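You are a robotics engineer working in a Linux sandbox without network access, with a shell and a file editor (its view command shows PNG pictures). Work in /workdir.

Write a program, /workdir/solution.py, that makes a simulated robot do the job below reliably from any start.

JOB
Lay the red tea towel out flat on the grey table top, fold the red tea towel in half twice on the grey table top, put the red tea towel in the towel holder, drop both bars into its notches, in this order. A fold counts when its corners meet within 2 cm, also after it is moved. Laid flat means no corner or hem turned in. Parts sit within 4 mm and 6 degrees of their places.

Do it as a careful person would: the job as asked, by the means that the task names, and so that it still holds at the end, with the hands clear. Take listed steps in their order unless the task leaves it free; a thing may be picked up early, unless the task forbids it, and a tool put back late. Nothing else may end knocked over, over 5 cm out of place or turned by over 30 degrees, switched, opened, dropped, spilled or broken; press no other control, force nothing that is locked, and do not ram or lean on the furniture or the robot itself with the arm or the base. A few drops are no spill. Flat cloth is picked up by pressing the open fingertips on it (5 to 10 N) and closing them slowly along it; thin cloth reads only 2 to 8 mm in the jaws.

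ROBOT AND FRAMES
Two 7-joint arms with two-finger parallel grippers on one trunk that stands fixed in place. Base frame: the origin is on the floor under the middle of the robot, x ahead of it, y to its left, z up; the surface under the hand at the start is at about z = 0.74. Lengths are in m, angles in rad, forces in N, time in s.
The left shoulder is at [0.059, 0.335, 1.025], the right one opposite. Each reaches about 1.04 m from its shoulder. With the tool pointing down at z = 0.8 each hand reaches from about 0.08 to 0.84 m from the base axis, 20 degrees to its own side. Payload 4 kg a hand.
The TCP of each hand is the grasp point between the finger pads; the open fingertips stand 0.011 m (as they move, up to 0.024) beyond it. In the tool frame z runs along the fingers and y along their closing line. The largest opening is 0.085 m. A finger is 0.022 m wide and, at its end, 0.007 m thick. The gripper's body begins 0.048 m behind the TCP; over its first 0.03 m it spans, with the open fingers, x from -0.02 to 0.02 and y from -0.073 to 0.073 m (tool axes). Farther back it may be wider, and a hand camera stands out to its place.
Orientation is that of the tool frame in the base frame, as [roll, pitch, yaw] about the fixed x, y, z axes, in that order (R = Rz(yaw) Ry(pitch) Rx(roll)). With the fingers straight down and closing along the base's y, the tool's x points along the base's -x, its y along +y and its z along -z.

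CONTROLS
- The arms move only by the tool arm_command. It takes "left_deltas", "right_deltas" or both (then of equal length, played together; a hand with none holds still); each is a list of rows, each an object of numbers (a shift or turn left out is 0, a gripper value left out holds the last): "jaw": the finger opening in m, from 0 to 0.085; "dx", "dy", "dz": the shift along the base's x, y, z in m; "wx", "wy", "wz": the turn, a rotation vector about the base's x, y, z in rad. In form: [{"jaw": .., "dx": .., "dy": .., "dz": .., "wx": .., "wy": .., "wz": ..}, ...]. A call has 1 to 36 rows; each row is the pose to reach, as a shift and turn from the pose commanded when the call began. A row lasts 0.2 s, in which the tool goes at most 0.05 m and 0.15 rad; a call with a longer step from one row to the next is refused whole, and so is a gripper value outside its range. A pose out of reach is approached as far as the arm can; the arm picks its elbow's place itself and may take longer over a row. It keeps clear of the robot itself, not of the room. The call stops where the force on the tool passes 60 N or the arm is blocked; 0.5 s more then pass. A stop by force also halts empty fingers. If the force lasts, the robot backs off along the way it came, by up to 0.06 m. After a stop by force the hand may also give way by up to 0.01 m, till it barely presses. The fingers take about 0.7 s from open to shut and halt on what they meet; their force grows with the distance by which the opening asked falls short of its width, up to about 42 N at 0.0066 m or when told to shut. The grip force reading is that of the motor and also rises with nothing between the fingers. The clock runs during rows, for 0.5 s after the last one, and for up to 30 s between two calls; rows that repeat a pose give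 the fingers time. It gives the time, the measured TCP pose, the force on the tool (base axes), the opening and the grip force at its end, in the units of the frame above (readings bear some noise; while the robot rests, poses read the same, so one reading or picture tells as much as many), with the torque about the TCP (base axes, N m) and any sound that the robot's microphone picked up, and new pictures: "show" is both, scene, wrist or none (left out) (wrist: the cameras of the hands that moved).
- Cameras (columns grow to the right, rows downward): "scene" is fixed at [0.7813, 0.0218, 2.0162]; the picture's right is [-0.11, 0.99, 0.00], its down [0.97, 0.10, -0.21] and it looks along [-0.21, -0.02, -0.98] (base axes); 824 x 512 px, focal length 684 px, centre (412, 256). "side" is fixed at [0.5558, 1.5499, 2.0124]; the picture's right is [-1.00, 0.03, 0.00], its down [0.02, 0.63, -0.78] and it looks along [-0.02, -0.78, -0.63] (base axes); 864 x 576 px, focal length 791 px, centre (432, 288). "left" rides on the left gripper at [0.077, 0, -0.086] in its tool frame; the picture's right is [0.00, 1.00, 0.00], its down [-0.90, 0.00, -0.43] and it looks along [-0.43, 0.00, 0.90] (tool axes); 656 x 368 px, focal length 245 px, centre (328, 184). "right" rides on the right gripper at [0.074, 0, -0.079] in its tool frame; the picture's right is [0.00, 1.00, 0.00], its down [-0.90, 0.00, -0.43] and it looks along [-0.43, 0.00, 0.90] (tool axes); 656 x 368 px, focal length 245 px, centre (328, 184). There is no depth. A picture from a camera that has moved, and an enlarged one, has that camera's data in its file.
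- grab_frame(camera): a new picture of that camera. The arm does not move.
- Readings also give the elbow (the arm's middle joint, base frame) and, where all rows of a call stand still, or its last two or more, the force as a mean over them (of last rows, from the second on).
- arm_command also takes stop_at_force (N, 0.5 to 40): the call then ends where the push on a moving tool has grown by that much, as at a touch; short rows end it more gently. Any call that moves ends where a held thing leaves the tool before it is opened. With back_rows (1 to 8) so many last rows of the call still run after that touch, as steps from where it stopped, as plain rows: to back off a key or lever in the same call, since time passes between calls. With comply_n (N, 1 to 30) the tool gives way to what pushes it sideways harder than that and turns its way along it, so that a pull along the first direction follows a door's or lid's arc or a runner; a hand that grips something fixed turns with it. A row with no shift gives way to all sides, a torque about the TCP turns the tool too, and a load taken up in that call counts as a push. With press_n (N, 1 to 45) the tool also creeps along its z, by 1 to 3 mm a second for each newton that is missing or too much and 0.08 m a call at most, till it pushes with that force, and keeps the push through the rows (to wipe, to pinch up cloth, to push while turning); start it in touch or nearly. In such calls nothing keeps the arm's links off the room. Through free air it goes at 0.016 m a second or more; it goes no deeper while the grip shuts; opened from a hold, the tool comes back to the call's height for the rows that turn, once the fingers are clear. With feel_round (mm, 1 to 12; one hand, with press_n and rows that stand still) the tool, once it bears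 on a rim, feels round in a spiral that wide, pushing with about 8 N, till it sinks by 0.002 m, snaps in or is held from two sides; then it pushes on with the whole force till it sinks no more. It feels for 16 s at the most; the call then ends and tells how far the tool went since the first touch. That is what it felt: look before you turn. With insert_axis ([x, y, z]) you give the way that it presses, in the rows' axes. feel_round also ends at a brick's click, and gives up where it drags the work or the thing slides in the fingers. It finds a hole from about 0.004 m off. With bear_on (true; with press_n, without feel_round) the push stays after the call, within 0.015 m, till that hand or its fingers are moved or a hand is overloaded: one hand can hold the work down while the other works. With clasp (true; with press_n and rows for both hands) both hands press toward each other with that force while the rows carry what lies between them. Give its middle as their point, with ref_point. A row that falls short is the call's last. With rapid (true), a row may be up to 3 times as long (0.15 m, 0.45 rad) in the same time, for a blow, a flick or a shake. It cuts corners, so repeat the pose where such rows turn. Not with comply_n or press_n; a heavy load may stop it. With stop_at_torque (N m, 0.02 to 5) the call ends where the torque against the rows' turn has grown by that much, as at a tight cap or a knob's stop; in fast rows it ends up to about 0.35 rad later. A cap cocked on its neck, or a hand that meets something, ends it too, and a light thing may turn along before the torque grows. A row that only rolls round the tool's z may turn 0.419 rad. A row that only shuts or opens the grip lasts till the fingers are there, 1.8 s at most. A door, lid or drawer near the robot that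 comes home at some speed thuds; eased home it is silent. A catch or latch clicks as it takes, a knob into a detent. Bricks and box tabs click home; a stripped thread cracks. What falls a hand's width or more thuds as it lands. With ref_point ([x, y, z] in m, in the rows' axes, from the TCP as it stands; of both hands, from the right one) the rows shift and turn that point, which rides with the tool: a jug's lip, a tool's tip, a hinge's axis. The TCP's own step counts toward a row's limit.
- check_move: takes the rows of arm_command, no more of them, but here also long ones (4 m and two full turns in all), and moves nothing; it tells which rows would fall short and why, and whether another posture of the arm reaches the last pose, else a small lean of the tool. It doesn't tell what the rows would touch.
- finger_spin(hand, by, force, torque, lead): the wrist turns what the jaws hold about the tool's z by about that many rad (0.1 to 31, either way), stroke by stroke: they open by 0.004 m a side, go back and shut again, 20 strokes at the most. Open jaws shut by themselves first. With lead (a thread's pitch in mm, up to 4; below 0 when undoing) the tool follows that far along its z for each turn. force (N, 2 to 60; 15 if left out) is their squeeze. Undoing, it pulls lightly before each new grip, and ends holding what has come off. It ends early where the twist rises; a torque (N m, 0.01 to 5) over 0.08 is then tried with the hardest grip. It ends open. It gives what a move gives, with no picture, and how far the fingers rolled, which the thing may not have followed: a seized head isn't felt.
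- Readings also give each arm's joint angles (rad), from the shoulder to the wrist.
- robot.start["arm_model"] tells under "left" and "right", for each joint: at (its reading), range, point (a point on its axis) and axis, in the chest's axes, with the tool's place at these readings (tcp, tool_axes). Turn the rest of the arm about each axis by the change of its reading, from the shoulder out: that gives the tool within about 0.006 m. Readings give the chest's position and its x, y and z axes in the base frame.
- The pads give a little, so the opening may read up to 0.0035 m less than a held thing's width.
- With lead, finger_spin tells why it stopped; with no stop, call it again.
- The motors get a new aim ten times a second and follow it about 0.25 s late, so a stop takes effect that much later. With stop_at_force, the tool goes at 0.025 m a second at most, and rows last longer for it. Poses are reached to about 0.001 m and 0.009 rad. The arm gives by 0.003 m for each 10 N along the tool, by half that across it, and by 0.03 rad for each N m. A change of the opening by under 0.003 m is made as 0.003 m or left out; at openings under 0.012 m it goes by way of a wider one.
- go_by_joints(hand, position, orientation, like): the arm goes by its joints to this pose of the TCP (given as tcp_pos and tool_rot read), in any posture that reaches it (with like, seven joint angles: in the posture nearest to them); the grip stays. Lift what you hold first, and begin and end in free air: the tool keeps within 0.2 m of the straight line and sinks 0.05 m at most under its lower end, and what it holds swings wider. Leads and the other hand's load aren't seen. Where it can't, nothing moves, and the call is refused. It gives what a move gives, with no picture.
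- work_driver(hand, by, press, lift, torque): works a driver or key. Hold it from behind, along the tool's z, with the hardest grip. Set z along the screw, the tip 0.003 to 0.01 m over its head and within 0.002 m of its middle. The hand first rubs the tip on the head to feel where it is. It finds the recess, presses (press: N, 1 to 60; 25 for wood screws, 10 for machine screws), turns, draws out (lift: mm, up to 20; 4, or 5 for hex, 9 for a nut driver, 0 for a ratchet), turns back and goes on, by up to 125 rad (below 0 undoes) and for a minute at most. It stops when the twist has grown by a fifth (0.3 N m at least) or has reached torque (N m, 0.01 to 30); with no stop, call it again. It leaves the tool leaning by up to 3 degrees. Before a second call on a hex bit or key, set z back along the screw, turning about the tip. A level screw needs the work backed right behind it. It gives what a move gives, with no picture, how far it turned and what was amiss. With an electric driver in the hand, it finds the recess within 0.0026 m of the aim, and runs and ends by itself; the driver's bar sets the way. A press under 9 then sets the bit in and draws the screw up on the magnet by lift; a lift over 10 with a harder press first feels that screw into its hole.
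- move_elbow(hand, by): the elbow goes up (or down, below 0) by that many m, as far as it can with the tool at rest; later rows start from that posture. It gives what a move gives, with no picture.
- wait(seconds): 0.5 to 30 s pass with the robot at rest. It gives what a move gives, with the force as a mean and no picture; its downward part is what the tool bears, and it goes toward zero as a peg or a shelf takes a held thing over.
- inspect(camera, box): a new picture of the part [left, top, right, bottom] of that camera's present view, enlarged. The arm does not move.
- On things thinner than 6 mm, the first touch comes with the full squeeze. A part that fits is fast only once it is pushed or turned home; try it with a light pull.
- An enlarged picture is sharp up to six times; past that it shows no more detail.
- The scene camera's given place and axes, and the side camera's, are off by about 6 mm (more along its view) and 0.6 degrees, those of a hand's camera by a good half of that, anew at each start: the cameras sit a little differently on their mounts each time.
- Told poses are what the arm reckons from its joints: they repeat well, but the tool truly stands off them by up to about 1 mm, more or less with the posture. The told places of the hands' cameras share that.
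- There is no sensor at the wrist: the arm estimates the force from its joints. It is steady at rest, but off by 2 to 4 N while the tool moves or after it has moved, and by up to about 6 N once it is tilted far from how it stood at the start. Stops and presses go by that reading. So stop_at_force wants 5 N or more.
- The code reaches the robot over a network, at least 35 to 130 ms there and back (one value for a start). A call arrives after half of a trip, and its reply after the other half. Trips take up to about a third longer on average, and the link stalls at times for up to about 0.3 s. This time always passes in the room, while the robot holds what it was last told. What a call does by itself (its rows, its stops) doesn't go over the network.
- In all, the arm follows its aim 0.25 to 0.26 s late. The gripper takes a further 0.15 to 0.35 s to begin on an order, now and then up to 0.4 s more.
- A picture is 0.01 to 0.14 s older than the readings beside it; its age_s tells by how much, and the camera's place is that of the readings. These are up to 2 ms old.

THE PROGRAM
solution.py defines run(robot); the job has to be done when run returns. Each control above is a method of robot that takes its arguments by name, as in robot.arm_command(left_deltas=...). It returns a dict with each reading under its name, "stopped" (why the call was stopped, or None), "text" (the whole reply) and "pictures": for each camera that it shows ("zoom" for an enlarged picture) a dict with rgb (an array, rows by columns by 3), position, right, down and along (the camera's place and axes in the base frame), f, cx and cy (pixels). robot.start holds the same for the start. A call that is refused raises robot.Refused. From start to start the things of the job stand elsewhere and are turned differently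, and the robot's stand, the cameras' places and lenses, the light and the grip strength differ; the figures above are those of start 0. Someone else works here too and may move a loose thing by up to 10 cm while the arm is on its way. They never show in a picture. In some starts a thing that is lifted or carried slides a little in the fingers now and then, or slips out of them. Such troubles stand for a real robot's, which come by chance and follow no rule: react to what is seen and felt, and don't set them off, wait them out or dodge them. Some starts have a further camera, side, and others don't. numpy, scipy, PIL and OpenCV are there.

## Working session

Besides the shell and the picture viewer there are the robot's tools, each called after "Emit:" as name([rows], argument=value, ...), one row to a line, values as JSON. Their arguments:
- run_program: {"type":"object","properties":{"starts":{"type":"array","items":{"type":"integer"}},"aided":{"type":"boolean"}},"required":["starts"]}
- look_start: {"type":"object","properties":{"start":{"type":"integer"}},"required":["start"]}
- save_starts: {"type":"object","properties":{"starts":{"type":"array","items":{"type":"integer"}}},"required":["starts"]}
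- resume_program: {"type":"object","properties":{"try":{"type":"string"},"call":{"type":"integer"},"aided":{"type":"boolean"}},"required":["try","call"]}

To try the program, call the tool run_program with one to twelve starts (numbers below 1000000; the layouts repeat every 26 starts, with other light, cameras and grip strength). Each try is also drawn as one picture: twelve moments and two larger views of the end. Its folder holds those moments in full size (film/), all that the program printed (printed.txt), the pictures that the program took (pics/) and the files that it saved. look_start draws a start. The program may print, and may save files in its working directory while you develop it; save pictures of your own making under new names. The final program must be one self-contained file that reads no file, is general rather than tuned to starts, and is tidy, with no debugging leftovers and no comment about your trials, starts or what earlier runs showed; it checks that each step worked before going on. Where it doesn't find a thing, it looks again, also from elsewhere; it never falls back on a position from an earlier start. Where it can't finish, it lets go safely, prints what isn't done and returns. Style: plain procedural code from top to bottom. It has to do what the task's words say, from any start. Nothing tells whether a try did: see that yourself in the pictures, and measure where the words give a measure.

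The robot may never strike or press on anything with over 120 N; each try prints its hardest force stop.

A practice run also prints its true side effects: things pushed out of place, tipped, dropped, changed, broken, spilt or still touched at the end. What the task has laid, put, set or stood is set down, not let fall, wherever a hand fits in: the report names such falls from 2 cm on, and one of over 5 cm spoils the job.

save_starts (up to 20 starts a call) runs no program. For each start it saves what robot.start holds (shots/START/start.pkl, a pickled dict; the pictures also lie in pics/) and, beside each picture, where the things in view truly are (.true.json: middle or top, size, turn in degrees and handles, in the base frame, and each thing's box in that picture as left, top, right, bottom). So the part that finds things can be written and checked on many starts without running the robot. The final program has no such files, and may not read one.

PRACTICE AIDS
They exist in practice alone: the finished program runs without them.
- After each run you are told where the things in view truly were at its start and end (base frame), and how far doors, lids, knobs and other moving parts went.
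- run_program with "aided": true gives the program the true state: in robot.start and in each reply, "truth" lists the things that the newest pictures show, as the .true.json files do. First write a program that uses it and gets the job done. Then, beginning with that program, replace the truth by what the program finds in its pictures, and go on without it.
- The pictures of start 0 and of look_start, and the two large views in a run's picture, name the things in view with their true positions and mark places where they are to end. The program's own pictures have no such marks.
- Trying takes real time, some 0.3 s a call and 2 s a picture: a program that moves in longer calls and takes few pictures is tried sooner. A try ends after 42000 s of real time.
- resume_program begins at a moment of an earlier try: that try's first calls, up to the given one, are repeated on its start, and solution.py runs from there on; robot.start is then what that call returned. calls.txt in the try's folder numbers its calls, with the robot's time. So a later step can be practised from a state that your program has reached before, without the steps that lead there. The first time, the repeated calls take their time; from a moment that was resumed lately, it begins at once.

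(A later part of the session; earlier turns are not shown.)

```bash
cd /workdir; cat core.py
```

```text
import itertools
import math

import cv2
import numpy as np
from scipy import ndimage, optimize
from scipy.spatial.transform import Rotation

HANDS = ("left", "right")
OTHER = {"left": "right", "right": "left"}
SIDE = {"left": 1.0, "right": -1.0}
SHOULDER = {"left": np.array([0.06, 0.333, 1.025]), "right": np.array([0.06, -0.333, 1.025])}
UPPER_ARM, FOREARM, ARM_RADIUS, WRIST_TO_TIP, TCP_TO_TIP = 0.4208, 0.3143, 0.048, 0.3335, 0.024
HAND_BALLS = np.array([[0, -0.02, -0.02, 0.02], [0, 0.02, -0.02, 0.02], [0, -0.045, -0.075, 0.027], [0, 0.045, -0.075, 0.027],
                       [0, 0, -0.12, 0.04], [0, 0, -0.17, 0.042], [0, 0, -0.22, 0.045], [0, 0, -0.275, 0.046], [0.076, 0, -0.12, 0.023],
                       [0.047, -0.025, -0.18, 0.026], [0.047, 0.025, -0.18, 0.026], [-0.046, 0, -0.128, 0.027]])
CAMERA = np.array([0.076, 0.0, -0.107])
DOWN = np.diag([-1.0, 1.0, -1.0])
UP = np.array([0.0, 0.0, 1.0])
TOP, TABLE = 0.74, (0.69, 0.998)
LONG, SHORT, FIRM, TWO_LAYERS = 0.50, 0.345, 0.0016, 0.00215
HOLDER, RIM, PRONG, NOTCH_AT, SEAT = np.array([0.252, 0.332]), 0.029, 0.06, 0.07, 0.042
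BAR, SHAFT, SHAFT_DEPTH, CAP, CARRY, TILT = 0.28, 0.014, 0.0215, 0.022, 0.09, 0.95
END_INSET, GLIDE, BLUNT, PATIENCE = 0.018, 0.0038, 0.012, 800.0
SWING = ((0.07, 0.06, 0.14, 0.4, 0.0), (0.15, 0.11, 0.2, 0.9, 0.0), (0.23, 0.13, 0.22, 1.57, 0.0), (0.3, 0.13, 0.22, 2.5, 0.15), (0.35, 0.13, 0.215, 3.1, 0.4))
LANDING = ((0.054, (0.08, 0.1), 0.6), (0.016, (0.037, 0.05), 0.7), (-0.006, (0.011, 0.018), 0.7))
EVERYWHERE = (np.array([0.15, -1.1]), np.array([1.15, 0.7]))
S = {"mount": {hand: np.zeros(6) for hand in HANDS}, "calibrated": False, "wall": -2.0}


class Trouble(Exception):
    """The job cannot go on."""


class Retry(Exception):
    """A step went wrong and has to begin again with a new look."""


# ---------------------------------------------------------------- geometry

def norm(v):
    return float(np.linalg.norm(v))


def unit(v):
    v = np.asarray(v, float)
    return v / (norm(v) + 1e-12)


def along(angle):
    return np.array([np.cos(angle), np.sin(angle)])


def heading(v):
    return math.atan2(v[1], v[0])


def across(v):
    return np.array([-v[1], v[0]])


def wrap(angle, period=2 * math.pi):
    return (angle + period / 2) % period - period / 2


def at(xy, height):
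    """The point that lies so high over the table top."""
    return np.array([xy[0], xy[1], TOP + height])


def turn(vector):
    return cv2.Rodrigues(np.asarray(vector, float))[0]


def turn_vector(matrix):
    return Rotation.from_matrix(matrix).as_rotvec()


def tool_axes(yaw, lean):
    """Fingers down, turned by yaw (0: camera toward the robot), then leant so that they point along lean."""
    return turn([lean[1], -lean[0], 0.0]) @ turn([0.0, 0.0, yaw]) @ DOWN


def yaw_and_lean(axes, about):
    """The yaw, wound as near to about as can be, and the lean of a tool with these axes."""
    lean = unit(axes[:2, 2]) * math.acos(np.clip(-axes[2, 2], -1, 1))
    yaw = heading(tool_axes(0.0, lean).T @ axes[:, 1] * [-1, 1, 1]) - math.pi / 2
    return {"yaw": about + wrap(yaw - about), "lean": lean}


# ---------------------------------------------------------------- reach

def posture(hand, tip, axes):
    """Shoulder-to-wrist distance and wrist bend, with the elbow up."""
    z = axes[:, 2]
    wrist = tip - WRIST_TO_TIP * z - SHOULDER[hand]
    span = norm(wrist)
    rise = math.acos(np.clip((UPPER_ARM ** 2 + span ** 2 - FOREARM ** 2) / (2 * UPPER_ARM * span), -1, 1))
    out = wrist / span
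    elbow = UPPER_ARM * (math.cos(rise) * out + math.sin(rise) * unit(UP - out[2] * out))
    return span, math.acos(np.clip(unit(wrist - elbow) @ z, -1, 1))


def reach_lean(hand, tip, lean=(0.0, 0.0), way=None, most=1.6):
    """The lean nearest to the wished one, changed along way, with which the arm reaches tip; None if none does."""
    outward = unit((tip - SHOULDER[hand])[:2])
    way = outward if way is None else way * np.sign(way @ outward + 1e-9)
    lean = np.asarray(lean, float)
    sign = -1.0 if posture(hand, tip, tool_axes(0.0, lean))[0] < 0.275 else 1.0
    for extra in np.arange(0.0, most, 0.02):
        span, bend = posture(hand, tip, tool_axes(0.0, lean + sign * extra * way))
        if 0.275 <= span <= 0.712 and bend <= 1.9:
            return lean + sign * extra * way
    return None


def yaw_room(hand, tip, yaw):
    """How far the last joint stays from its ends."""
    return math.pi - abs(yaw - heading(tip - SHOULDER[hand]) - math.pi)


def pick_yaw(hand, tip, closing, near=None, then=()):
    """A yaw that shuts the fingers along closing and leaves room for the later (tip, turn) pairs."""
    near = S[hand]["yaw"] if near is None else near
    first = wrap(heading(closing) - math.pi / 2, math.pi)

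    def cost(yaw):
        room = min([yaw_room(hand, tip, yaw)] + [yaw_room(hand, p, yaw + by) for p, by in then])
        return abs(yaw - near) + 40 * max(0.0, 0.3 - room)

    return min((first + k * math.pi for k in range(-1, 4)), key=cost)


# ---------------------------------------------------------------- the arms' postures

def joints_of(hand):
    return np.array(S["now"][hand + "_joint angles"], float)


def arm_at(hand, joints):
    """The places of the arm's joints and of its TCP, the tool's axes, and how the tool follows each joint."""
    model, rotation, shift = S["arms"][hand], np.eye(3), np.array(S["now"]["chest position"], float)
    points, axes = [], []
    for point, axis, angle in zip(model["point"], model["axis"], joints - model["at"]):
        points.append(rotation @ point + shift)
        axes.append(rotation @ axis)
        rotation = turn(axes[-1] * angle) @ rotation
        shift = points[-1] - rotation @ point
    points, axes = np.array(points + [rotation @ model["tcp"] + shift]), np.array(axes)
    return points, rotation @ np.transpose(model["tool_axes"]), np.hstack([np.cross(axes, points[-1] - points[:-1]), axes]).T


def follow(hand, joints, state):
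    """The joint angles that the arm takes for a hand state: it turns its joints as little as it can."""
    aim = tool_axes(state["yaw"], state["lean"])
    for _ in range(2):
        points, axes, slopes = arm_at(hand, joints)
        error = np.r_[state["tip"] - TCP_TO_TIP * aim[:, 2] - points[-1], turn_vector(aim @ axes.T)]
        joints = joints + slopes.T @ np.linalg.solve(slopes @ slopes.T + 1e-4 * np.eye(6), error)
    return joints


def forecast(hand, joints, path):
    return np.array([joints := follow(hand, joints, state) for state in path])


def balls_of(hand, joints):
    """The middles and radii of balls that fill the hand and the arm."""
    points, axes, _ = arm_at(hand, joints)
    arm = np.vstack([np.linspace(points[5], points[3], 7), np.linspace(points[3], points[1], 8)])
    return np.vstack([points[-1] + (HAND_BALLS[:, :3] + TCP_TO_TIP * UP) @ axes.T, arm]), np.r_[HAND_BALLS[:, 3], [ARM_RADIUS] * len(arm)]


def wall_gap(hand, course):
    """How near the hand or the arm comes to the wall along the table's right edge."""
    return min(np.min(middles[:, 1] - radii) for middles, radii in (balls_of(hand, joints) for joints in course)) - S["wall"]


def strain(hand, course):
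    """How far the arm comes too near the wall or its joints' ends, or is left with its elbow aside; 0 if all is easy."""
    low, high = np.transpose(S["arms"][hand]["range"])
    ends = max(0.0, 0.07 - np.min([course - low, high - course]))
    return 40 * max(0.0, 0.045 - wall_gap(hand, course)) + 10 * ends + max(0.0, abs(course[-1, 2]) - 0.6)


def set_elbow(hand, path):
    """Swings the elbow, with the hand where it is, to the place from which the path is easiest; in small steps if it holds something."""
    choices = {0: joints_of(hand)}
    for sense in (1, -1):
        joints, swing = choices[0], sense * np.eye(7)[2]
        for step in range(1, 22):
            idle = np.linalg.svd(arm_at(hand, joints)[2])[2][-1]
            swing = idle * np.sign(idle @ swing)
            choices[sense * step] = joints = follow(hand, joints + 0.1 * swing, S[hand])

    def cost(step):
        course = forecast(hand, choices[step], [S[hand]] + path[::-2][::-1])
        aside = np.abs(course[:, 2])
        return strain(hand, course) + 0.2 * (aside.mean() + aside[-1]) + 0.005 * abs(step)

    best, now = min(range(-21, 22, 3), key=cost), S["now"]
    for step in range(best, 0, -np.sign(best) * (3 if holds(hand) else 12) or 1)[::-1]:
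        try:
            note(S["robot"].go_by_joints(hand=hand, position=now[hand + "_tcp_pos"], orientation=now[hand + "_tool_rot"], like=choices[step].tolist()))
        except S["robot"].Refused as why:
            log("   elbow refused", str(why)[:150])
            return
        log("   elbow", hand, choices[0][2], choices[step][2], joints_of(hand)[2], round(S["now"]["time_s"] - now["time_s"], 1), S["now"]["stopped"])


def clearance(joints):
    """The least gap between the two hands and arms."""
    (p, r), (q, s) = (balls_of(hand, joints[hand]) for hand in HANDS)
    return float(np.min(np.linalg.norm(p[:, None] - q, axis=2) - r[:, None] - s))


def prepare(paths):
    """Sets the elbows of hands in free air for their paths, and makes sure that the arms meet neither the wall nor each other."""
    count = len(next(iter(paths.values())))
    courses = {hand: np.tile(joints_of(hand), (count + 1, 1)) for hand in HANDS}
    for hand, path in paths.items():
        courses[hand] = forecast(hand, joints_of(hand), [S[hand]] + path)
        if S[hand]["tip"][2] > TOP + 0.075 and strain(hand, courses[hand][1:]) > (0.4 if holds(hand) else 0.0):
            if P.get("v"): log("   strain", hand, courses[hand][1:].min(0), courses[hand][1:].max(0), wall_gap(hand, courses[hand]))
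            set_elbow(hand, path)
            courses[hand] = forecast(hand, joints_of(hand), [S[hand]] + path)
        watch(hand, courses[hand])
        if wall_gap(hand, courses[hand]) < min(0.008, wall_gap(hand, courses[hand][:1]) - 0.003):
            raise Retry("an arm would meet the wall")
    gaps = [clearance({hand: courses[hand][i] for hand in HANDS}) for i in range(count + 1)]
    if min(gaps) < 0.03: log("   tight", min(gaps), int(np.argmin(gaps)), count)
    if min(gaps) < min(0.005, gaps[0] - 0.003):
        raise Retry("the arms would meet")


# ---------------------------------------------------------------- moving

def note(reply, zoomed=None):
    """Keeps the newest readings, and corrects the hand cameras' pictures by what is known of their mounts."""
    if "left_tcp_pos" in reply:
        S["now"] = reply
    pics = reply.get("pictures") or {}
    for name, hand in (("left", "left"), ("right", "right"), ("zoom", zoomed)):
        if name in pics and hand in HANDS:
            pics[name] = {**remounted(pics[name], S["mount"][hand]), "jaw": width(hand)}
    if "truth" in reply:
        S["truth"] = reply["truth"]
    return reply


def time_left():
    return S["now"]["time_s"] < PATIENCE


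def tool_pose(hand):
    now = S["now"]
    return np.array(now[hand + "_tcp_pos"], float), Rotation.from_euler("xyz", now[hand + "_tool_rot"]).as_matrix()


def tip_of(hand):
    tcp, axes = tool_pose(hand)
    return tcp + TCP_TO_TIP * axes[:, 2]


def width(hand):
    return S["now"][hand + "_width"]


def holds(hand):
    return S[hand]["jaw"] == 0.0 and width(hand) > 0.0007


def read_hand(hand):
    """Takes the hand's place, yaw and lean from the readings; the yaw's winding comes from the last joint."""
    about = heading(tip_of(hand) - SHOULDER[hand]) + math.pi - SIDE[hand] * joints_of(hand)[6]
    if hand in S and abs(about - S[hand]["yaw"]) > 2.8: log("   winding", hand, about, S[hand]["yaw"])
    S[hand] = {"tip": tip_of(hand), **yaw_and_lean(tool_pose(hand)[1], about), "jaw": S.get(hand, {}).get("jaw")}


def play(paths, **options):
    """Plays lists of hand states, one for each row, in as many calls as it takes."""
    count = len(next(iter(paths.values())))
    prepare(paths)
    size = math.ceil(count / math.ceil(count / 36))
    for first in range(0, count, size):
        rows = {}
        for hand, path in paths.items():
            tcp, axes = tool_pose(hand)
            rows[hand + "_deltas"] = []
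            for state in path[first:first + size]:
                aim = tool_axes(state["yaw"], state["lean"])
                step = np.r_[state["tip"] - TCP_TO_TIP * aim[:, 2] - tcp, turn_vector(aim @ axes.T)]
                row = dict(zip(("dx", "dy", "dz", "wx", "wy", "wz"), map(float, step)))
                if state["jaw"] is not None:
                    row["jaw"] = float(state["jaw"])
                rows[hand + "_deltas"].append(row)
        last = first + size >= count
        try:
            reply = note(S["robot"].arm_command(**rows, **{k: v for k, v in options.items() if last or k != "show"}))
        except S["robot"].Refused as why:
            raise Retry(str(why)) from why
        missed = 0.0
        trace(rows, options)
        for hand, path in paths.items():
            S[hand] = dict(path[min(first + size, count) - 1])
            miss = norm(tip_of(hand) - S[hand]["tip"])
            if miss > 0.008 or reply["stopped"]:
                log("   off", hand, round(miss, 4), (reply["stopped"] or "")[:60], [x[:400] for x in reply["text"].split("\n") if "short" in x])
            missed = max(missed, miss)
            read_hand(hand)
        if reply["stopped"] and "stop_at_force" in options and "left the tool" not in reply["stopped"]:
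            break
        if reply["stopped"] or missed > 0.05:
            raise Retry(reply["stopped"] or "a hand fell short of its goal")
    return reply


def go_home():
    """Takes each arm, by its joints, to the posture in which it began."""
    start, done = S["robot"].start, []
    for hand in HANDS * 2:
        try:
            if hand not in done:
                note(S["robot"].go_by_joints(hand=hand, position=start[hand + "_tcp_pos"], orientation=start[hand + "_tool_rot"], like=start[hand + "_joint angles"]))
                done.append(hand)
        except S["robot"].Refused as why:
            log("   home refused", str(why)[:150])
            continue
        read_hand(hand)


def between(hand, a, b, part):
    state = {k: a[k] + (b[k] - a[k]) * part for k in ("tip", "yaw", "lean")}
    lean = reach_lean(hand, state["tip"], state["lean"])
    state["lean"] = state["lean"] if lean is None else lean
    state["jaw"] = b["jaw"]
    return state


def row_load(a, b, speed):
    """The step from one hand state to the next, as a part of what one row may hold."""
    ra, rb = tool_axes(a["yaw"], a["lean"]), tool_axes(b["yaw"], b["lean"])
    shift = norm(b["tip"] - a["tip"] - TCP_TO_TIP * (rb[:, 2] - ra[:, 2]))
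    return max(shift / (0.2 * speed), norm(turn_vector(rb @ ra.T)) / 0.14)


def move(goals, speed=0.23, hold=0, **options):
    """Moves the hands together through their lists of goals (tip, yaw, lean, jaw; what is left out stays)."""
    goals = {h: g if isinstance(g, list) else [g] for h, g in goals.items()}
    ends = {h: dict(S[h]) for h in goals}
    paths = {h: [dict(S[h])] for h in goals}
    for leg in range(max(len(g) for g in goals.values())):
        starts = ends
        ends = {h: {**starts[h], **(g[leg] if leg < len(g) else {})} for h, g in goals.items()}
        for end in ends.values():
            end["tip"], end["lean"] = np.asarray(end["tip"], float), np.asarray(end["lean"], float)
        parts = np.linspace(0.0, 1.0, 13)
        fine = {h: [paths[h][-1]] + [between(h, starts[h], ends[h], p) for p in parts[1:]] for h in goals}
        loads = np.max([[row_load(a, b, speed) for a, b in zip(f, f[1:])] for f in fine.values()], axis=0)
        total = np.r_[0.0, np.cumsum(loads + 1e-6)]
        for place in np.interp(np.linspace(0.0, total[-1], math.ceil(total[-1]) + 1)[1:], total, range(13)):
            i = min(int(place), 11)
            for h, f in fine.items():
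                state = {k: f[i][k] + (f[i + 1][k] - f[i][k]) * (place - i) for k in ("tip", "yaw", "lean")}
                paths[h].append({**state, "jaw": ends[h]["jaw"]})
    return play({h: p[1:] + [p[-1]] * hold for h, p in paths.items()}, **options)


# ---------------------------------------------------------------- seeing

def project(pic, points):
    d = np.asarray(points, float) - pic["position"]
    depth = np.maximum(d @ pic["along"], 1e-6)
    return np.stack([pic["cx"] + pic["f"] * (d @ pic["right"]) / depth, pic["cy"] + pic["f"] * (d @ pic["down"]) / depth], -1)


def remounted(pic, fix):
    """The picture with its camera shifted and turned a little, both in the camera's own axes."""
    axes = np.array([pic["right"], pic["down"], pic["along"]], float)
    return {**pic, "position": pic["position"] + fix[:3] @ axes, **dict(zip(("right", "down", "along"), turn(fix[3:]) @ axes))}


def grab(camera):
    return note(S["robot"].grab_frame(camera=camera))["pictures"][camera]


def enlarged(hand, pic, points):
    """A new, enlarged picture of the part of pic that holds the points."""
    px, size = project(pic, points), pic["rgb"].shape[1::-1]
    box = np.r_[np.clip(px.min(0), 0, np.subtract(size, 60)), np.clip(px.max(0), 60, size)]
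    return note(S["robot"].inspect(camera=hand, box=[int(v) for v in box]), hand)["pictures"]["zoom"]


def over(hand, xy, yaw, height, ahead=0.17):
    """The goal at which the hand's camera is so high over the table and sees xy a little ahead, leaning round it for reach."""
    outward = unit(xy - SHOULDER[hand][:2])
    for angle in sorted(np.arange(-0.5, 0.9, 0.02), key=abs):
        axes = tool_axes(yaw, angle * outward)
        ray = axes @ [-ahead, 0.0, 1.0]
        tip = at(xy, 0.0) + ray * height / ray[2] - axes @ CAMERA
        span, bend = posture(hand, tip, axes)
        if 0.28 <= span <= 0.708 and bend <= 1.88:
            return {"tip": tip, "yaw": yaw, "lean": angle * outward}
    raise Retry("a place to be looked at is out of reach")


def look(goals):
    """Moves the hands to their goals and gives their cameras' pictures."""
    reply = move(goals, hold=1, show="wrist")
    return {h: reply["pictures"][h] if h in reply["pictures"] else grab(h) for h in goals}


def disc(radius):
    return cv2.getStructuringElement(cv2.MORPH_ELLIPSE, (2 * radius + 1, 2 * radius + 1))


def sample(pic, points):
    """The picture's colours at a grid of points, and which of them it shows clear of the hand's own fingers."""
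    px = (project(pic, points) - 0.5).astype(np.float32)
    rows, cols = pic["rgb"].shape[:2]
    shown = (px[..., 0] > 0) & (px[..., 0] < cols - 1) & (px[..., 1] > 0) & (px[..., 1] < rows - 1)
    if "jaw" in pic:
        u, v = np.abs(px[..., 0] - pic["cx"]) / pic["f"], (px[..., 1] - pic["cy"]) / pic["f"]
        gap = 4.0 * pic["jaw"]
        shown &= (v < 0.11) | (u > 0.12 + gap + 1.25 * (v - 0.11)) | ((u < gap - 0.05) & (v < 0.55))
    return cv2.remap(np.asarray(pic["rgb"], np.float32), px[..., 0], px[..., 1], cv2.INTER_LINEAR), shown


def from_above(pic, low, high, height, cell):
    """The picture redrawn on a level plane (rows along x, columns along y), and where it has something to show."""
    x, y = np.meshgrid(np.arange(low[0], high[0], cell), np.arange(low[1], high[1], cell), indexing="ij")
    return sample(pic, np.stack([x, y, np.full_like(x, TOP + height)], -1))


def tints(rgb, shown):
    """Redness, yellowness and brightness as logarithms, each against the grey of the table."""
    r, g, b = np.moveaxis(np.log(rgb + 6.0), -1, 0)
    red, yellow, light = r - g, g - b, g
    grey = shown & (red < 0.24) & (yellow < 0.3) & (light > np.percentile(light[shown], 90) - 0.7)
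    if grey.sum() < 50:
        grey = shown
    return [c - np.median(c[grey]) for c in (red, yellow, light)]


def cloth_view(pics, low, high, height=0.002, cell=0.001):
    """The towel seen from above in one or more pictures: its mask, its outline, and where nothing is known."""
    best = None
    for pic in pics:
        rgb, shown = from_above(pic, low, high, height, cell)
        if shown.sum() < 500:
            continue
        red, yellow, light = tints(cv2.GaussianBlur(rgb, (0, 0), 0.8), shown)
        dark = ((light < -0.8) & (red < 0.25)).astype(np.uint8)
        dark = cv2.dilate(cv2.morphologyEx(dark, cv2.MORPH_OPEN, disc(9)), disc(5))
        x, y = np.ogrid[low[0]:high[0]:cell, low[1]:high[1]:cell]
        range_ = np.sqrt((x - pic["position"][0]) ** 2 + (y - pic["position"][1]) ** 2 + (pic["position"][2] - TOP) ** 2)
        layer = np.dstack([np.where(shown & (dark == 0), 1.0 / range_, 0.0), red, yellow, light, rgb])
        best = layer if best is None else np.where(layer[..., :1] > best[..., :1], layer, best)
    if best is None:
        return None
    known, red, yellow, light = best[..., 0] > 0, best[..., 1], best[..., 2], best[..., 3]
    strong = (known & (red > 0.5) & (yellow < 0.3 * red)).astype(np.uint8)
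    strong = cv2.morphologyEx(strong, cv2.MORPH_OPEN, disc(2))
    pale = known & (red > 0.085) & (yellow < 0.6 * red + 0.06) & (cv2.dilate(strong, disc(13)) > 0)
    mask = cv2.morphologyEx(((strong > 0) | pale).astype(np.uint8), cv2.MORPH_OPEN, disc(1))
    mask = cv2.morphologyEx(np.pad(mask, 14), cv2.MORPH_CLOSE, disc(13))[14:-14, 14:-14].copy()
    contours = cv2.findContours(mask, cv2.RETR_EXTERNAL, cv2.CHAIN_APPROX_NONE)[0]
    contour = max(contours, key=cv2.contourArea, default=None)
    if contour is None or cv2.contourArea(contour) * cell ** 2 < 0.0006:
        return None
    mask = cv2.drawContours(np.zeros_like(mask), [contour], -1, 1, -1)
    cells = contour[:, 0, ::-1]
    edge = cv2.erode(np.pad(known, 1).astype(np.uint8), disc(5))[1:-1, 1:-1][cells[:, 0], cells[:, 1]] > 0
    ring = ndimage.gaussian_filter1d(cells * cell + low, 1.5, axis=0, mode="wrap")
    run = np.r_[0.0, np.cumsum(np.linalg.norm(np.diff(ring, axis=0), axis=1))]
    even = np.arange(0.0, run[-1], 0.001)
    outline = np.stack([np.interp(even, run, ring[:, k]) for k in (0, 1)], -1)
    free = np.interp(even, run, edge.astype(float)) > 0.99
    if np.sum(outline[:, 0] * np.roll(outline[:, 1], -1) - outline[:, 1] * np.roll(outline[:, 0], -1)) < 0:
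        outline, free = outline[::-1], free[::-1]
    return {"mask": mask, "known": known, "outline": outline, "free": free, "low": np.array(low), "cell": cell, "rgb": best[..., 4:],
            "red": red, "area": mask.sum() * cell ** 2, "middle": np.array(ndimage.center_of_mass(mask)) * cell + low}


def fit_line(points):
    """A point, the direction from the first point to the last, and the scatter about the line."""
    middle = points.mean(0)
    way = np.linalg.svd(points - middle, full_matrices=False)[2][0]
    way = way * np.sign(way @ (points[-1] - points[0]) + 1e-12)
    return middle, way, float(np.std((points - middle) @ across(way)))


def crossing(p, u, q, v):
    return p + u * ((q - p) @ across(v)) / (u @ across(v) + 1e-12)


def read_off(view, layer, points):
    return ndimage.map_coordinates(view[layer], np.moveaxis((points - view["low"]) / view["cell"], -1, 0), order=1)


def off_outline(view, point):
    return float(np.min(np.linalg.norm(view["outline"] - point, axis=1)))


def straight_run(view, index, step):
    """How many outline points on from index, in the sense of step, stay on one straight line."""
    line = view["outline"]
    points = line[(index + step * np.arange(8, min(640, len(line) // 2))) % len(line)]
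    run = 0
    for n in range(12, len(points), 4):
        chord = unit(points[n] - points[0])
        if np.abs((points[:n] - points[0]) @ across(chord)).max() > 0.003 + 0.000018 * n:
            break
        run = n
    return run + 8


def weave_match(view, xy, way, radius=0.033):
    """How the checks round xy run: the size of the number tells how plainly, its real part how well along and across way."""
    i, j = np.round((xy - view["low"]) / view["cell"]).astype(int)
    r = int(radius / view["cell"])
    box = np.s_[max(i - r, 0):max(i + r, 2), max(j - r, 0):max(j + r, 2)]
    inside = cv2.erode(view["mask"] & view["known"], disc(3))[box]
    if inside.sum() < 200:
        return 0j
    dx, dy = np.gradient(cv2.GaussianBlur(view["red"][box], (0, 0), 1.5))
    weight = (dx ** 2 + dy ** 2) * inside
    return np.sum(weight * np.exp(4j * (np.arctan2(dy, dx) - heading(way)))) / (weight.sum() + 1e-9)


def tip_at(view, index):
    """The place of the outline at index as a tip: its point, its inward way, and whether it looks like a flat corner of the towel."""
    line = view["outline"]
    (p, u, su), (q, v, sv) = (fit_line(line[(index + s * np.arange(8, np.clip(straight_run(view, index, s) - 10, 50, 80))) % len(line)]) for s in (1, -1))
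    angle = math.acos(np.clip(u @ v, -1, 1))
    point = crossing(p, u, q, v) if 0.9 < angle < 2.3 else line[index]
    blunt = off_outline(view, point)
    point = point if blunt < 0.012 else line[index]
    inward = unit(unit(p - line[index]) + unit(q - line[index]) + 0.3 * across(line[(index + 1) % len(line)] - line[index - 1]) / 0.002 * (angle > 2.3))
    weave = weave_match(view, point + 0.05 * inward, along(heading(inward) + math.pi / 4))
    around = point + 0.08 * along(np.linspace(0.0, 2 * math.pi, 72, endpoint=False)).T
    return {"point": point, "inward": inward, "edges": (u, v), "angle": angle, "blunt": blunt, "weave": weave.real, "plain": abs(weave),
            "bulk": 4 * np.mean(read_off(view, "mask", around)),
            "clean": abs(angle - math.pi / 2) < 0.27 and blunt < 0.01 and max(su, sv) < 0.0017 and weave.real > 0.42}


def find_tips(view):
    """The pointed places of the outline that are seen whole."""
    line = view["outline"]
    ahead, behind = np.roll(line, -22, 0) - line, line - np.roll(line, 22, 0)
    bend = np.arctan2(behind[:, 0] * ahead[:, 1] - behind[:, 1] * ahead[:, 0], np.sum(ahead * behind, 1))
    peaks = (bend > 0.7) & (bend == ndimage.maximum_filter1d(bend, 41, mode="wrap"))
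    return [tip_at(view, i) for i in np.flatnonzero(peaks & ndimage.minimum_filter1d(view["free"], 41, mode="wrap"))]


def corner_toward(view, way):
    """The corner that lies farthest along way, where its two hems would meet if it were not turned in; None if it is not square."""
    line = view["outline"]
    index = np.argmax(line @ way - 9 * ~view["free"])
    hems = []
    for sense in (1, -1):
        fits = {k: fit_line(line[(index + sense * np.arange(k, k + 60)) % len(line)]) for k in range(8, 56, 6)}
        hems.append(fits[min(fits, key=lambda k: fits[k][2] + 1.5e-5 * k)])
    (p, u, su), (q, v, sv) = hems
    point, inward, angle = crossing(p, u, q, v), unit(u + v), math.acos(np.clip(u @ v, -1, 1))
    blunt, weave = off_outline(view, point), weave_match(view, point + 0.06 * inward, along(heading(inward) + math.pi / 4)).real
    if 1.2 < angle < 2.0 and max(su, sv) < 0.003 and blunt < 0.035 and weave > 0.3:
        return {"point": point, "inward": inward, "edges": (u, v), "angle": angle, "blunt": blunt, "weave": weave, "clean": blunt < BLUNT}
    return None
```

```bash
cd /workdir; cat find.py
```

```text
# ---------------------------------------------------------------- finding the table, the holder and the bars

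def ramp(values, zero, one):
    return np.clip((values - zero) / (one - zero), 0.0, 1.0)


def looks_like(rgb, shown):
    """How much each place looks like the table, the holder's pale wood and a bar's dark wood, from 0 to 1."""
    red, yellow, light = tints(rgb, shown)
    return {"table": ramp(np.hypot(red, yellow), 0.13, 0.07) * ramp(np.abs(light), 0.7, 0.45),
            "holder": ramp(yellow, 0.08, 0.42) * ramp(red, 0.8, 0.6),
            "bar": ramp(red, 0.07, 0.19) * ramp(red, 0.95, 0.75) * ramp(light, -0.05, -0.3) * ramp(yellow - 0.3 * red, -0.03, 0.03)
            * ramp(yellow - 0.5 * red + 0.4 * np.minimum(light + 0.45, 0.0), 0.25, 0.15)}


def table_edge(pics, low, high, axis, sign):
    """Where between low and high the grey top begins (sign 1) or ends (sign -1) along x (axis 0) or y (axis 1); None if not seen."""
    cell, steps, seen = 0.002, 0.0, 0.0
    for pic in pics:
        rgb, shown = from_above(pic, low, high, 0.0, cell)
        if shown.sum() > 500:
            rgb = cv2.blur(rgb, (7, 1) if axis == 0 else (1, 7))
            grey, plain = looks_like(rgb, shown)["table"] > 0.3, tints(rgb, shown)[0] < 0.4
            tone, grey, plain, shown = (np.moveaxis(a, axis, 0)[::-sign] for a in (np.log(rgb + 6.0), grey, plain, shown))
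            shown = ndimage.binary_erosion(shown[:-4] & shown[4:], np.ones((1, 9)))
            change = np.minimum(np.linalg.norm(tone[4:] - tone[:-4], axis=2), 0.15)
            steps, seen = steps + (change * (shown & grey[:-4] & plain[4:])).sum(1), seen + shown.sum(1)
    rows = np.arange(low[axis], high[axis], cell)[::-sign][2:-2]
    step = steps / np.maximum(seen, 100) * np.ones(len(rows))
    sharp = np.flatnonzero(step > max(0.05, 0.7 * step.max()))
    return float(np.mean(rows[sharp[sharp < sharp[0] + 5]])) if len(sharp) else None


def best_match(pic, kind, low, high, height, shape, ring, angles):
    """Candidates (score, x, y, angle), the best first, for a filled rectangle of that kind with a clear ring round it."""
    cell = 0.004
    if "table" in S:
        low, high = np.maximum(low, [S["table"]["near"] - 0.03, S["wall"] - 0.01]), np.minimum(high, [S["table"]["far"] + 0.01, S["table"]["left"] + 0.02])
    rgb, shown = from_above(pic, low, high, height, cell)
    likeness = looks_like(cv2.GaussianBlur(rgb, (0, 0), 0.5), shown)[kind].astype(np.float32)
    field = np.where(shown, likeness - 0.5, 0.0).astype(np.float32)
    reach = np.arange(-(k := int(norm(shape) / 2 / cell) + 8), k + 1) * cell
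    x, y = np.meshgrid(reach, reach, indexing="ij")
    scores = []
    for angle in angles:
        out = np.maximum(np.abs(x * math.cos(angle) + y * math.sin(angle)) - shape[0] / 2, np.abs(y * math.cos(angle) - x * math.sin(angle)) - shape[1] / 2)
        inside, outside = (out < 0) & (out > -0.012), (out > 0.004) & (out < 0.004 + ring)
        scores.append(cv2.filter2D(field, -1, (inside / inside.sum() - outside / outside.sum()).astype(np.float32), borderType=cv2.BORDER_CONSTANT))
    score, turned = np.max(scores, 0), np.argmax(scores, 0)
    peaks = np.argwhere((score == ndimage.maximum_filter(score, 7)) & (score > 0.3))
    return sorted(((score[i, j], low[0] + i * cell, low[1] + j * cell, angles[turned[i, j]]) for i, j in peaks), reverse=True)


def placed(pose, points):
    """Points given in a thing's own axes, in the base frame."""
    return pose[:2] + np.outer(points[:, 0], along(pose[2])) + np.outer(points[:, 1], across(along(pose[2])))


def edge_points(pose, model, heights):
    """Where the model's points lie, at these heights over its foot: their places and their z."""
    return placed(pose, model[:, :2] * [math.cos(pose[4]), 1.0]), TOP + heights + pose[3] + math.sin(pose[4]) * model[:, 0]


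def find_edges(pic, kind, pose, model, reach):
    """Seeks the thing's edge within reach of each point of its model; gives the eye, the points' heights, the rays and which were found."""
    eye, steps = np.array(pic["position"]), np.arange(-reach - 0.003, reach + 0.0031, 0.00025)
    normals = placed(np.r_[0.0, 0.0, pose[2]], model[:, 4:])
    heights = np.where(np.sum((eye[:2] - placed(pose, model)) * normals, 1) < 0, model[:, 2], model[:, 3])
    points, z = edge_points(pose, model, heights)
    xy = points[:, None] + steps[:, None] * normals[:, None]
    colours, free = sample(pic, np.dstack([xy, np.broadcast_to(z[:, None], xy.shape[:2])]))
    rgb, shown = from_above(pic, pose[:2] - 0.3, pose[:2] + 0.3, 0.0, 0.004)
    like = looks_like(np.vstack([colours.reshape(-1, 3), rgb[shown]]), np.r_[np.zeros(free.size, bool), np.ones(shown.sum(), bool)])
    like = like[kind][:free.size].reshape(free.shape)
    slope = np.linalg.norm(ndimage.gaussian_filter1d(colours, 3, axis=1, order=1, mode="nearest"), axis=2)
    edge = slope[:, 12:-12] * ramp(like[:, 6:-18] - like[:, 18:-6], 0.1, 0.7)
    edge *= free[:, :-24] & free[:, 24:]
    return eye, heights, (points + steps[12:-12][edge.argmax(1)][:, None] * normals - eye[:2]) / (eye[2] - z)[:, None], edge.max(1) > 1.0


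def fit_edges(pics, kind, start, model):
    """Refines a pose (x, y, angle, height of the foot, slope) by edge points (u, v, top, bottom, outward u, outward v).

    Gives the share of the points that fit, and the pose. One picture has to show all four sides, and the thing is then taken to
    lie level. An edge seen too far out counts less, as it may belong to something that lies behind."""
    model, pose = np.array(model, float), start

    def misfit(p, sights):
        normals, errors = placed(np.r_[0.0, 0.0, p[2]], model[:, 4:]), []
        for eye, heights, rays, good in sights:
            xy, z = edge_points(p, model, heights)
            errors += list(np.sum((eye[:2] + rays * (eye[2] - z)[:, None] - xy) * normals, 1)[good])
        return np.r_[p[4] * (len(pics) == 1), 0.002 * (p - start), np.minimum(errors, 0.5 * np.array(errors))]

    for reach in (0.021,) * len(pics) + (0.006, 0.003):
        sights = [find_edges(pic, kind, pose, model, reach) for pic in pics]
        found = np.array([[np.sum(good & (model[:, 4:] @ side > 0.5)) > 2 for side in ((1, 0), (-1, 0), (0, 1), (0, -1))] for *_, good in sights])
        if not (found[:, 2:].all() and found[:, :2].any()) or found.sum() < 4:
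            return 0.0, None
        fit = optimize.least_squares(misfit, pose, loss="soft_l1" if reach > 0.01 else "cauchy", f_scale=0.0006, args=(sights,))
        pose = fit.x
    share = np.sum(np.abs(fit.fun[6:]) < 0.001) / (len(pics) * len(model))
    S["fit"] = S.get("fit", ())[-1:] + (round(float(share), 2),)
    return share, pose if share > 0.3 and abs(pose[4]) < 0.4 else None


def rough_holder(pic, low, high):
    """The holder's pose (x, y, angle of its short sides, 0, 0), or None."""
    found = best_match(pic, "holder", low, high, RIM, HOLDER, 0.016, np.radians(np.arange(-45, 46, 3)))
    return np.r_[found[0][1:], 0.0, 0.0] if found else None


def exact_holder(pic, pose):
    clear = [v for v in np.linspace(-0.156, 0.156, 53) if abs(abs(v) - NOTCH_AT - 0.003) > 0.032]
    model = [(s * HOLDER[0] / 2, v, RIM, 0.0, s, 0) for s in (-1, 1) for v in clear]
    model += [(u, s * HOLDER[1] / 2, RIM, 0.0, 0, s) for s in (-1, 1) for u in np.linspace(-0.11, 0.11, 25)]
    return fit_edges([pic], "holder", pose, model)[1]


def rough_bars(pic, low, high):
    """The poses (x, y, angle, height of the foot, 0) of the bars that the picture shows, the plainest first."""
    found, bars, eye = [], [], np.array(pic["position"])
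    for foot in (0.0, 0.02, SEAT, 0.055):
        matches = best_match(pic, "bar", low, high, foot + CAP / 2, (BAR, SHAFT), 0.008, np.radians(np.arange(-88, 91, 2)))
        found += [(*match, foot, 0.0) for match in matches]

    def differ(a, b):
        sight = [(p[:2] - eye[:2]) * (eye[2] - TOP) / (eye[2] - TOP - p[3]) for p in (a, b)]
        return abs((sight[0] - sight[1]) @ across(along(b[2]))) > 0.02 or abs(wrap(a[2] - b[2], math.pi)) > 0.4

    for score, *pose in sorted(found, reverse=True):
        if score > 0.42 and all(differ(np.array(pose), bar) for bar in bars):
            bars.append(np.array(pose))
    return bars[:2]


def exact_bar(pics, pose):
    """The pose of a bar that lies upright or on its side, whichever fits better; None if neither does."""
    fits = []
    for wide, tall in ((SHAFT, SHAFT_DEPTH), (SHAFT_DEPTH, SHAFT)):
        model = [(u, s * wide / 2, (CAP + tall) / 2, (CAP - tall) / 2, 0, s) for s in (-1, 1) for u in np.linspace(-0.105, 0.105, 12)]
        model += [(s * (BAR / 2 - 0.001), v, CAP - 0.001, 0.001, s, 0) for s in (-1, 1) for v in np.linspace(-0.007, 0.007, 10)]
        fits.append(fit_edges(pics, "bar", pose, model))
    return max(fits, key=lambda fit: fit[0])[1]
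```

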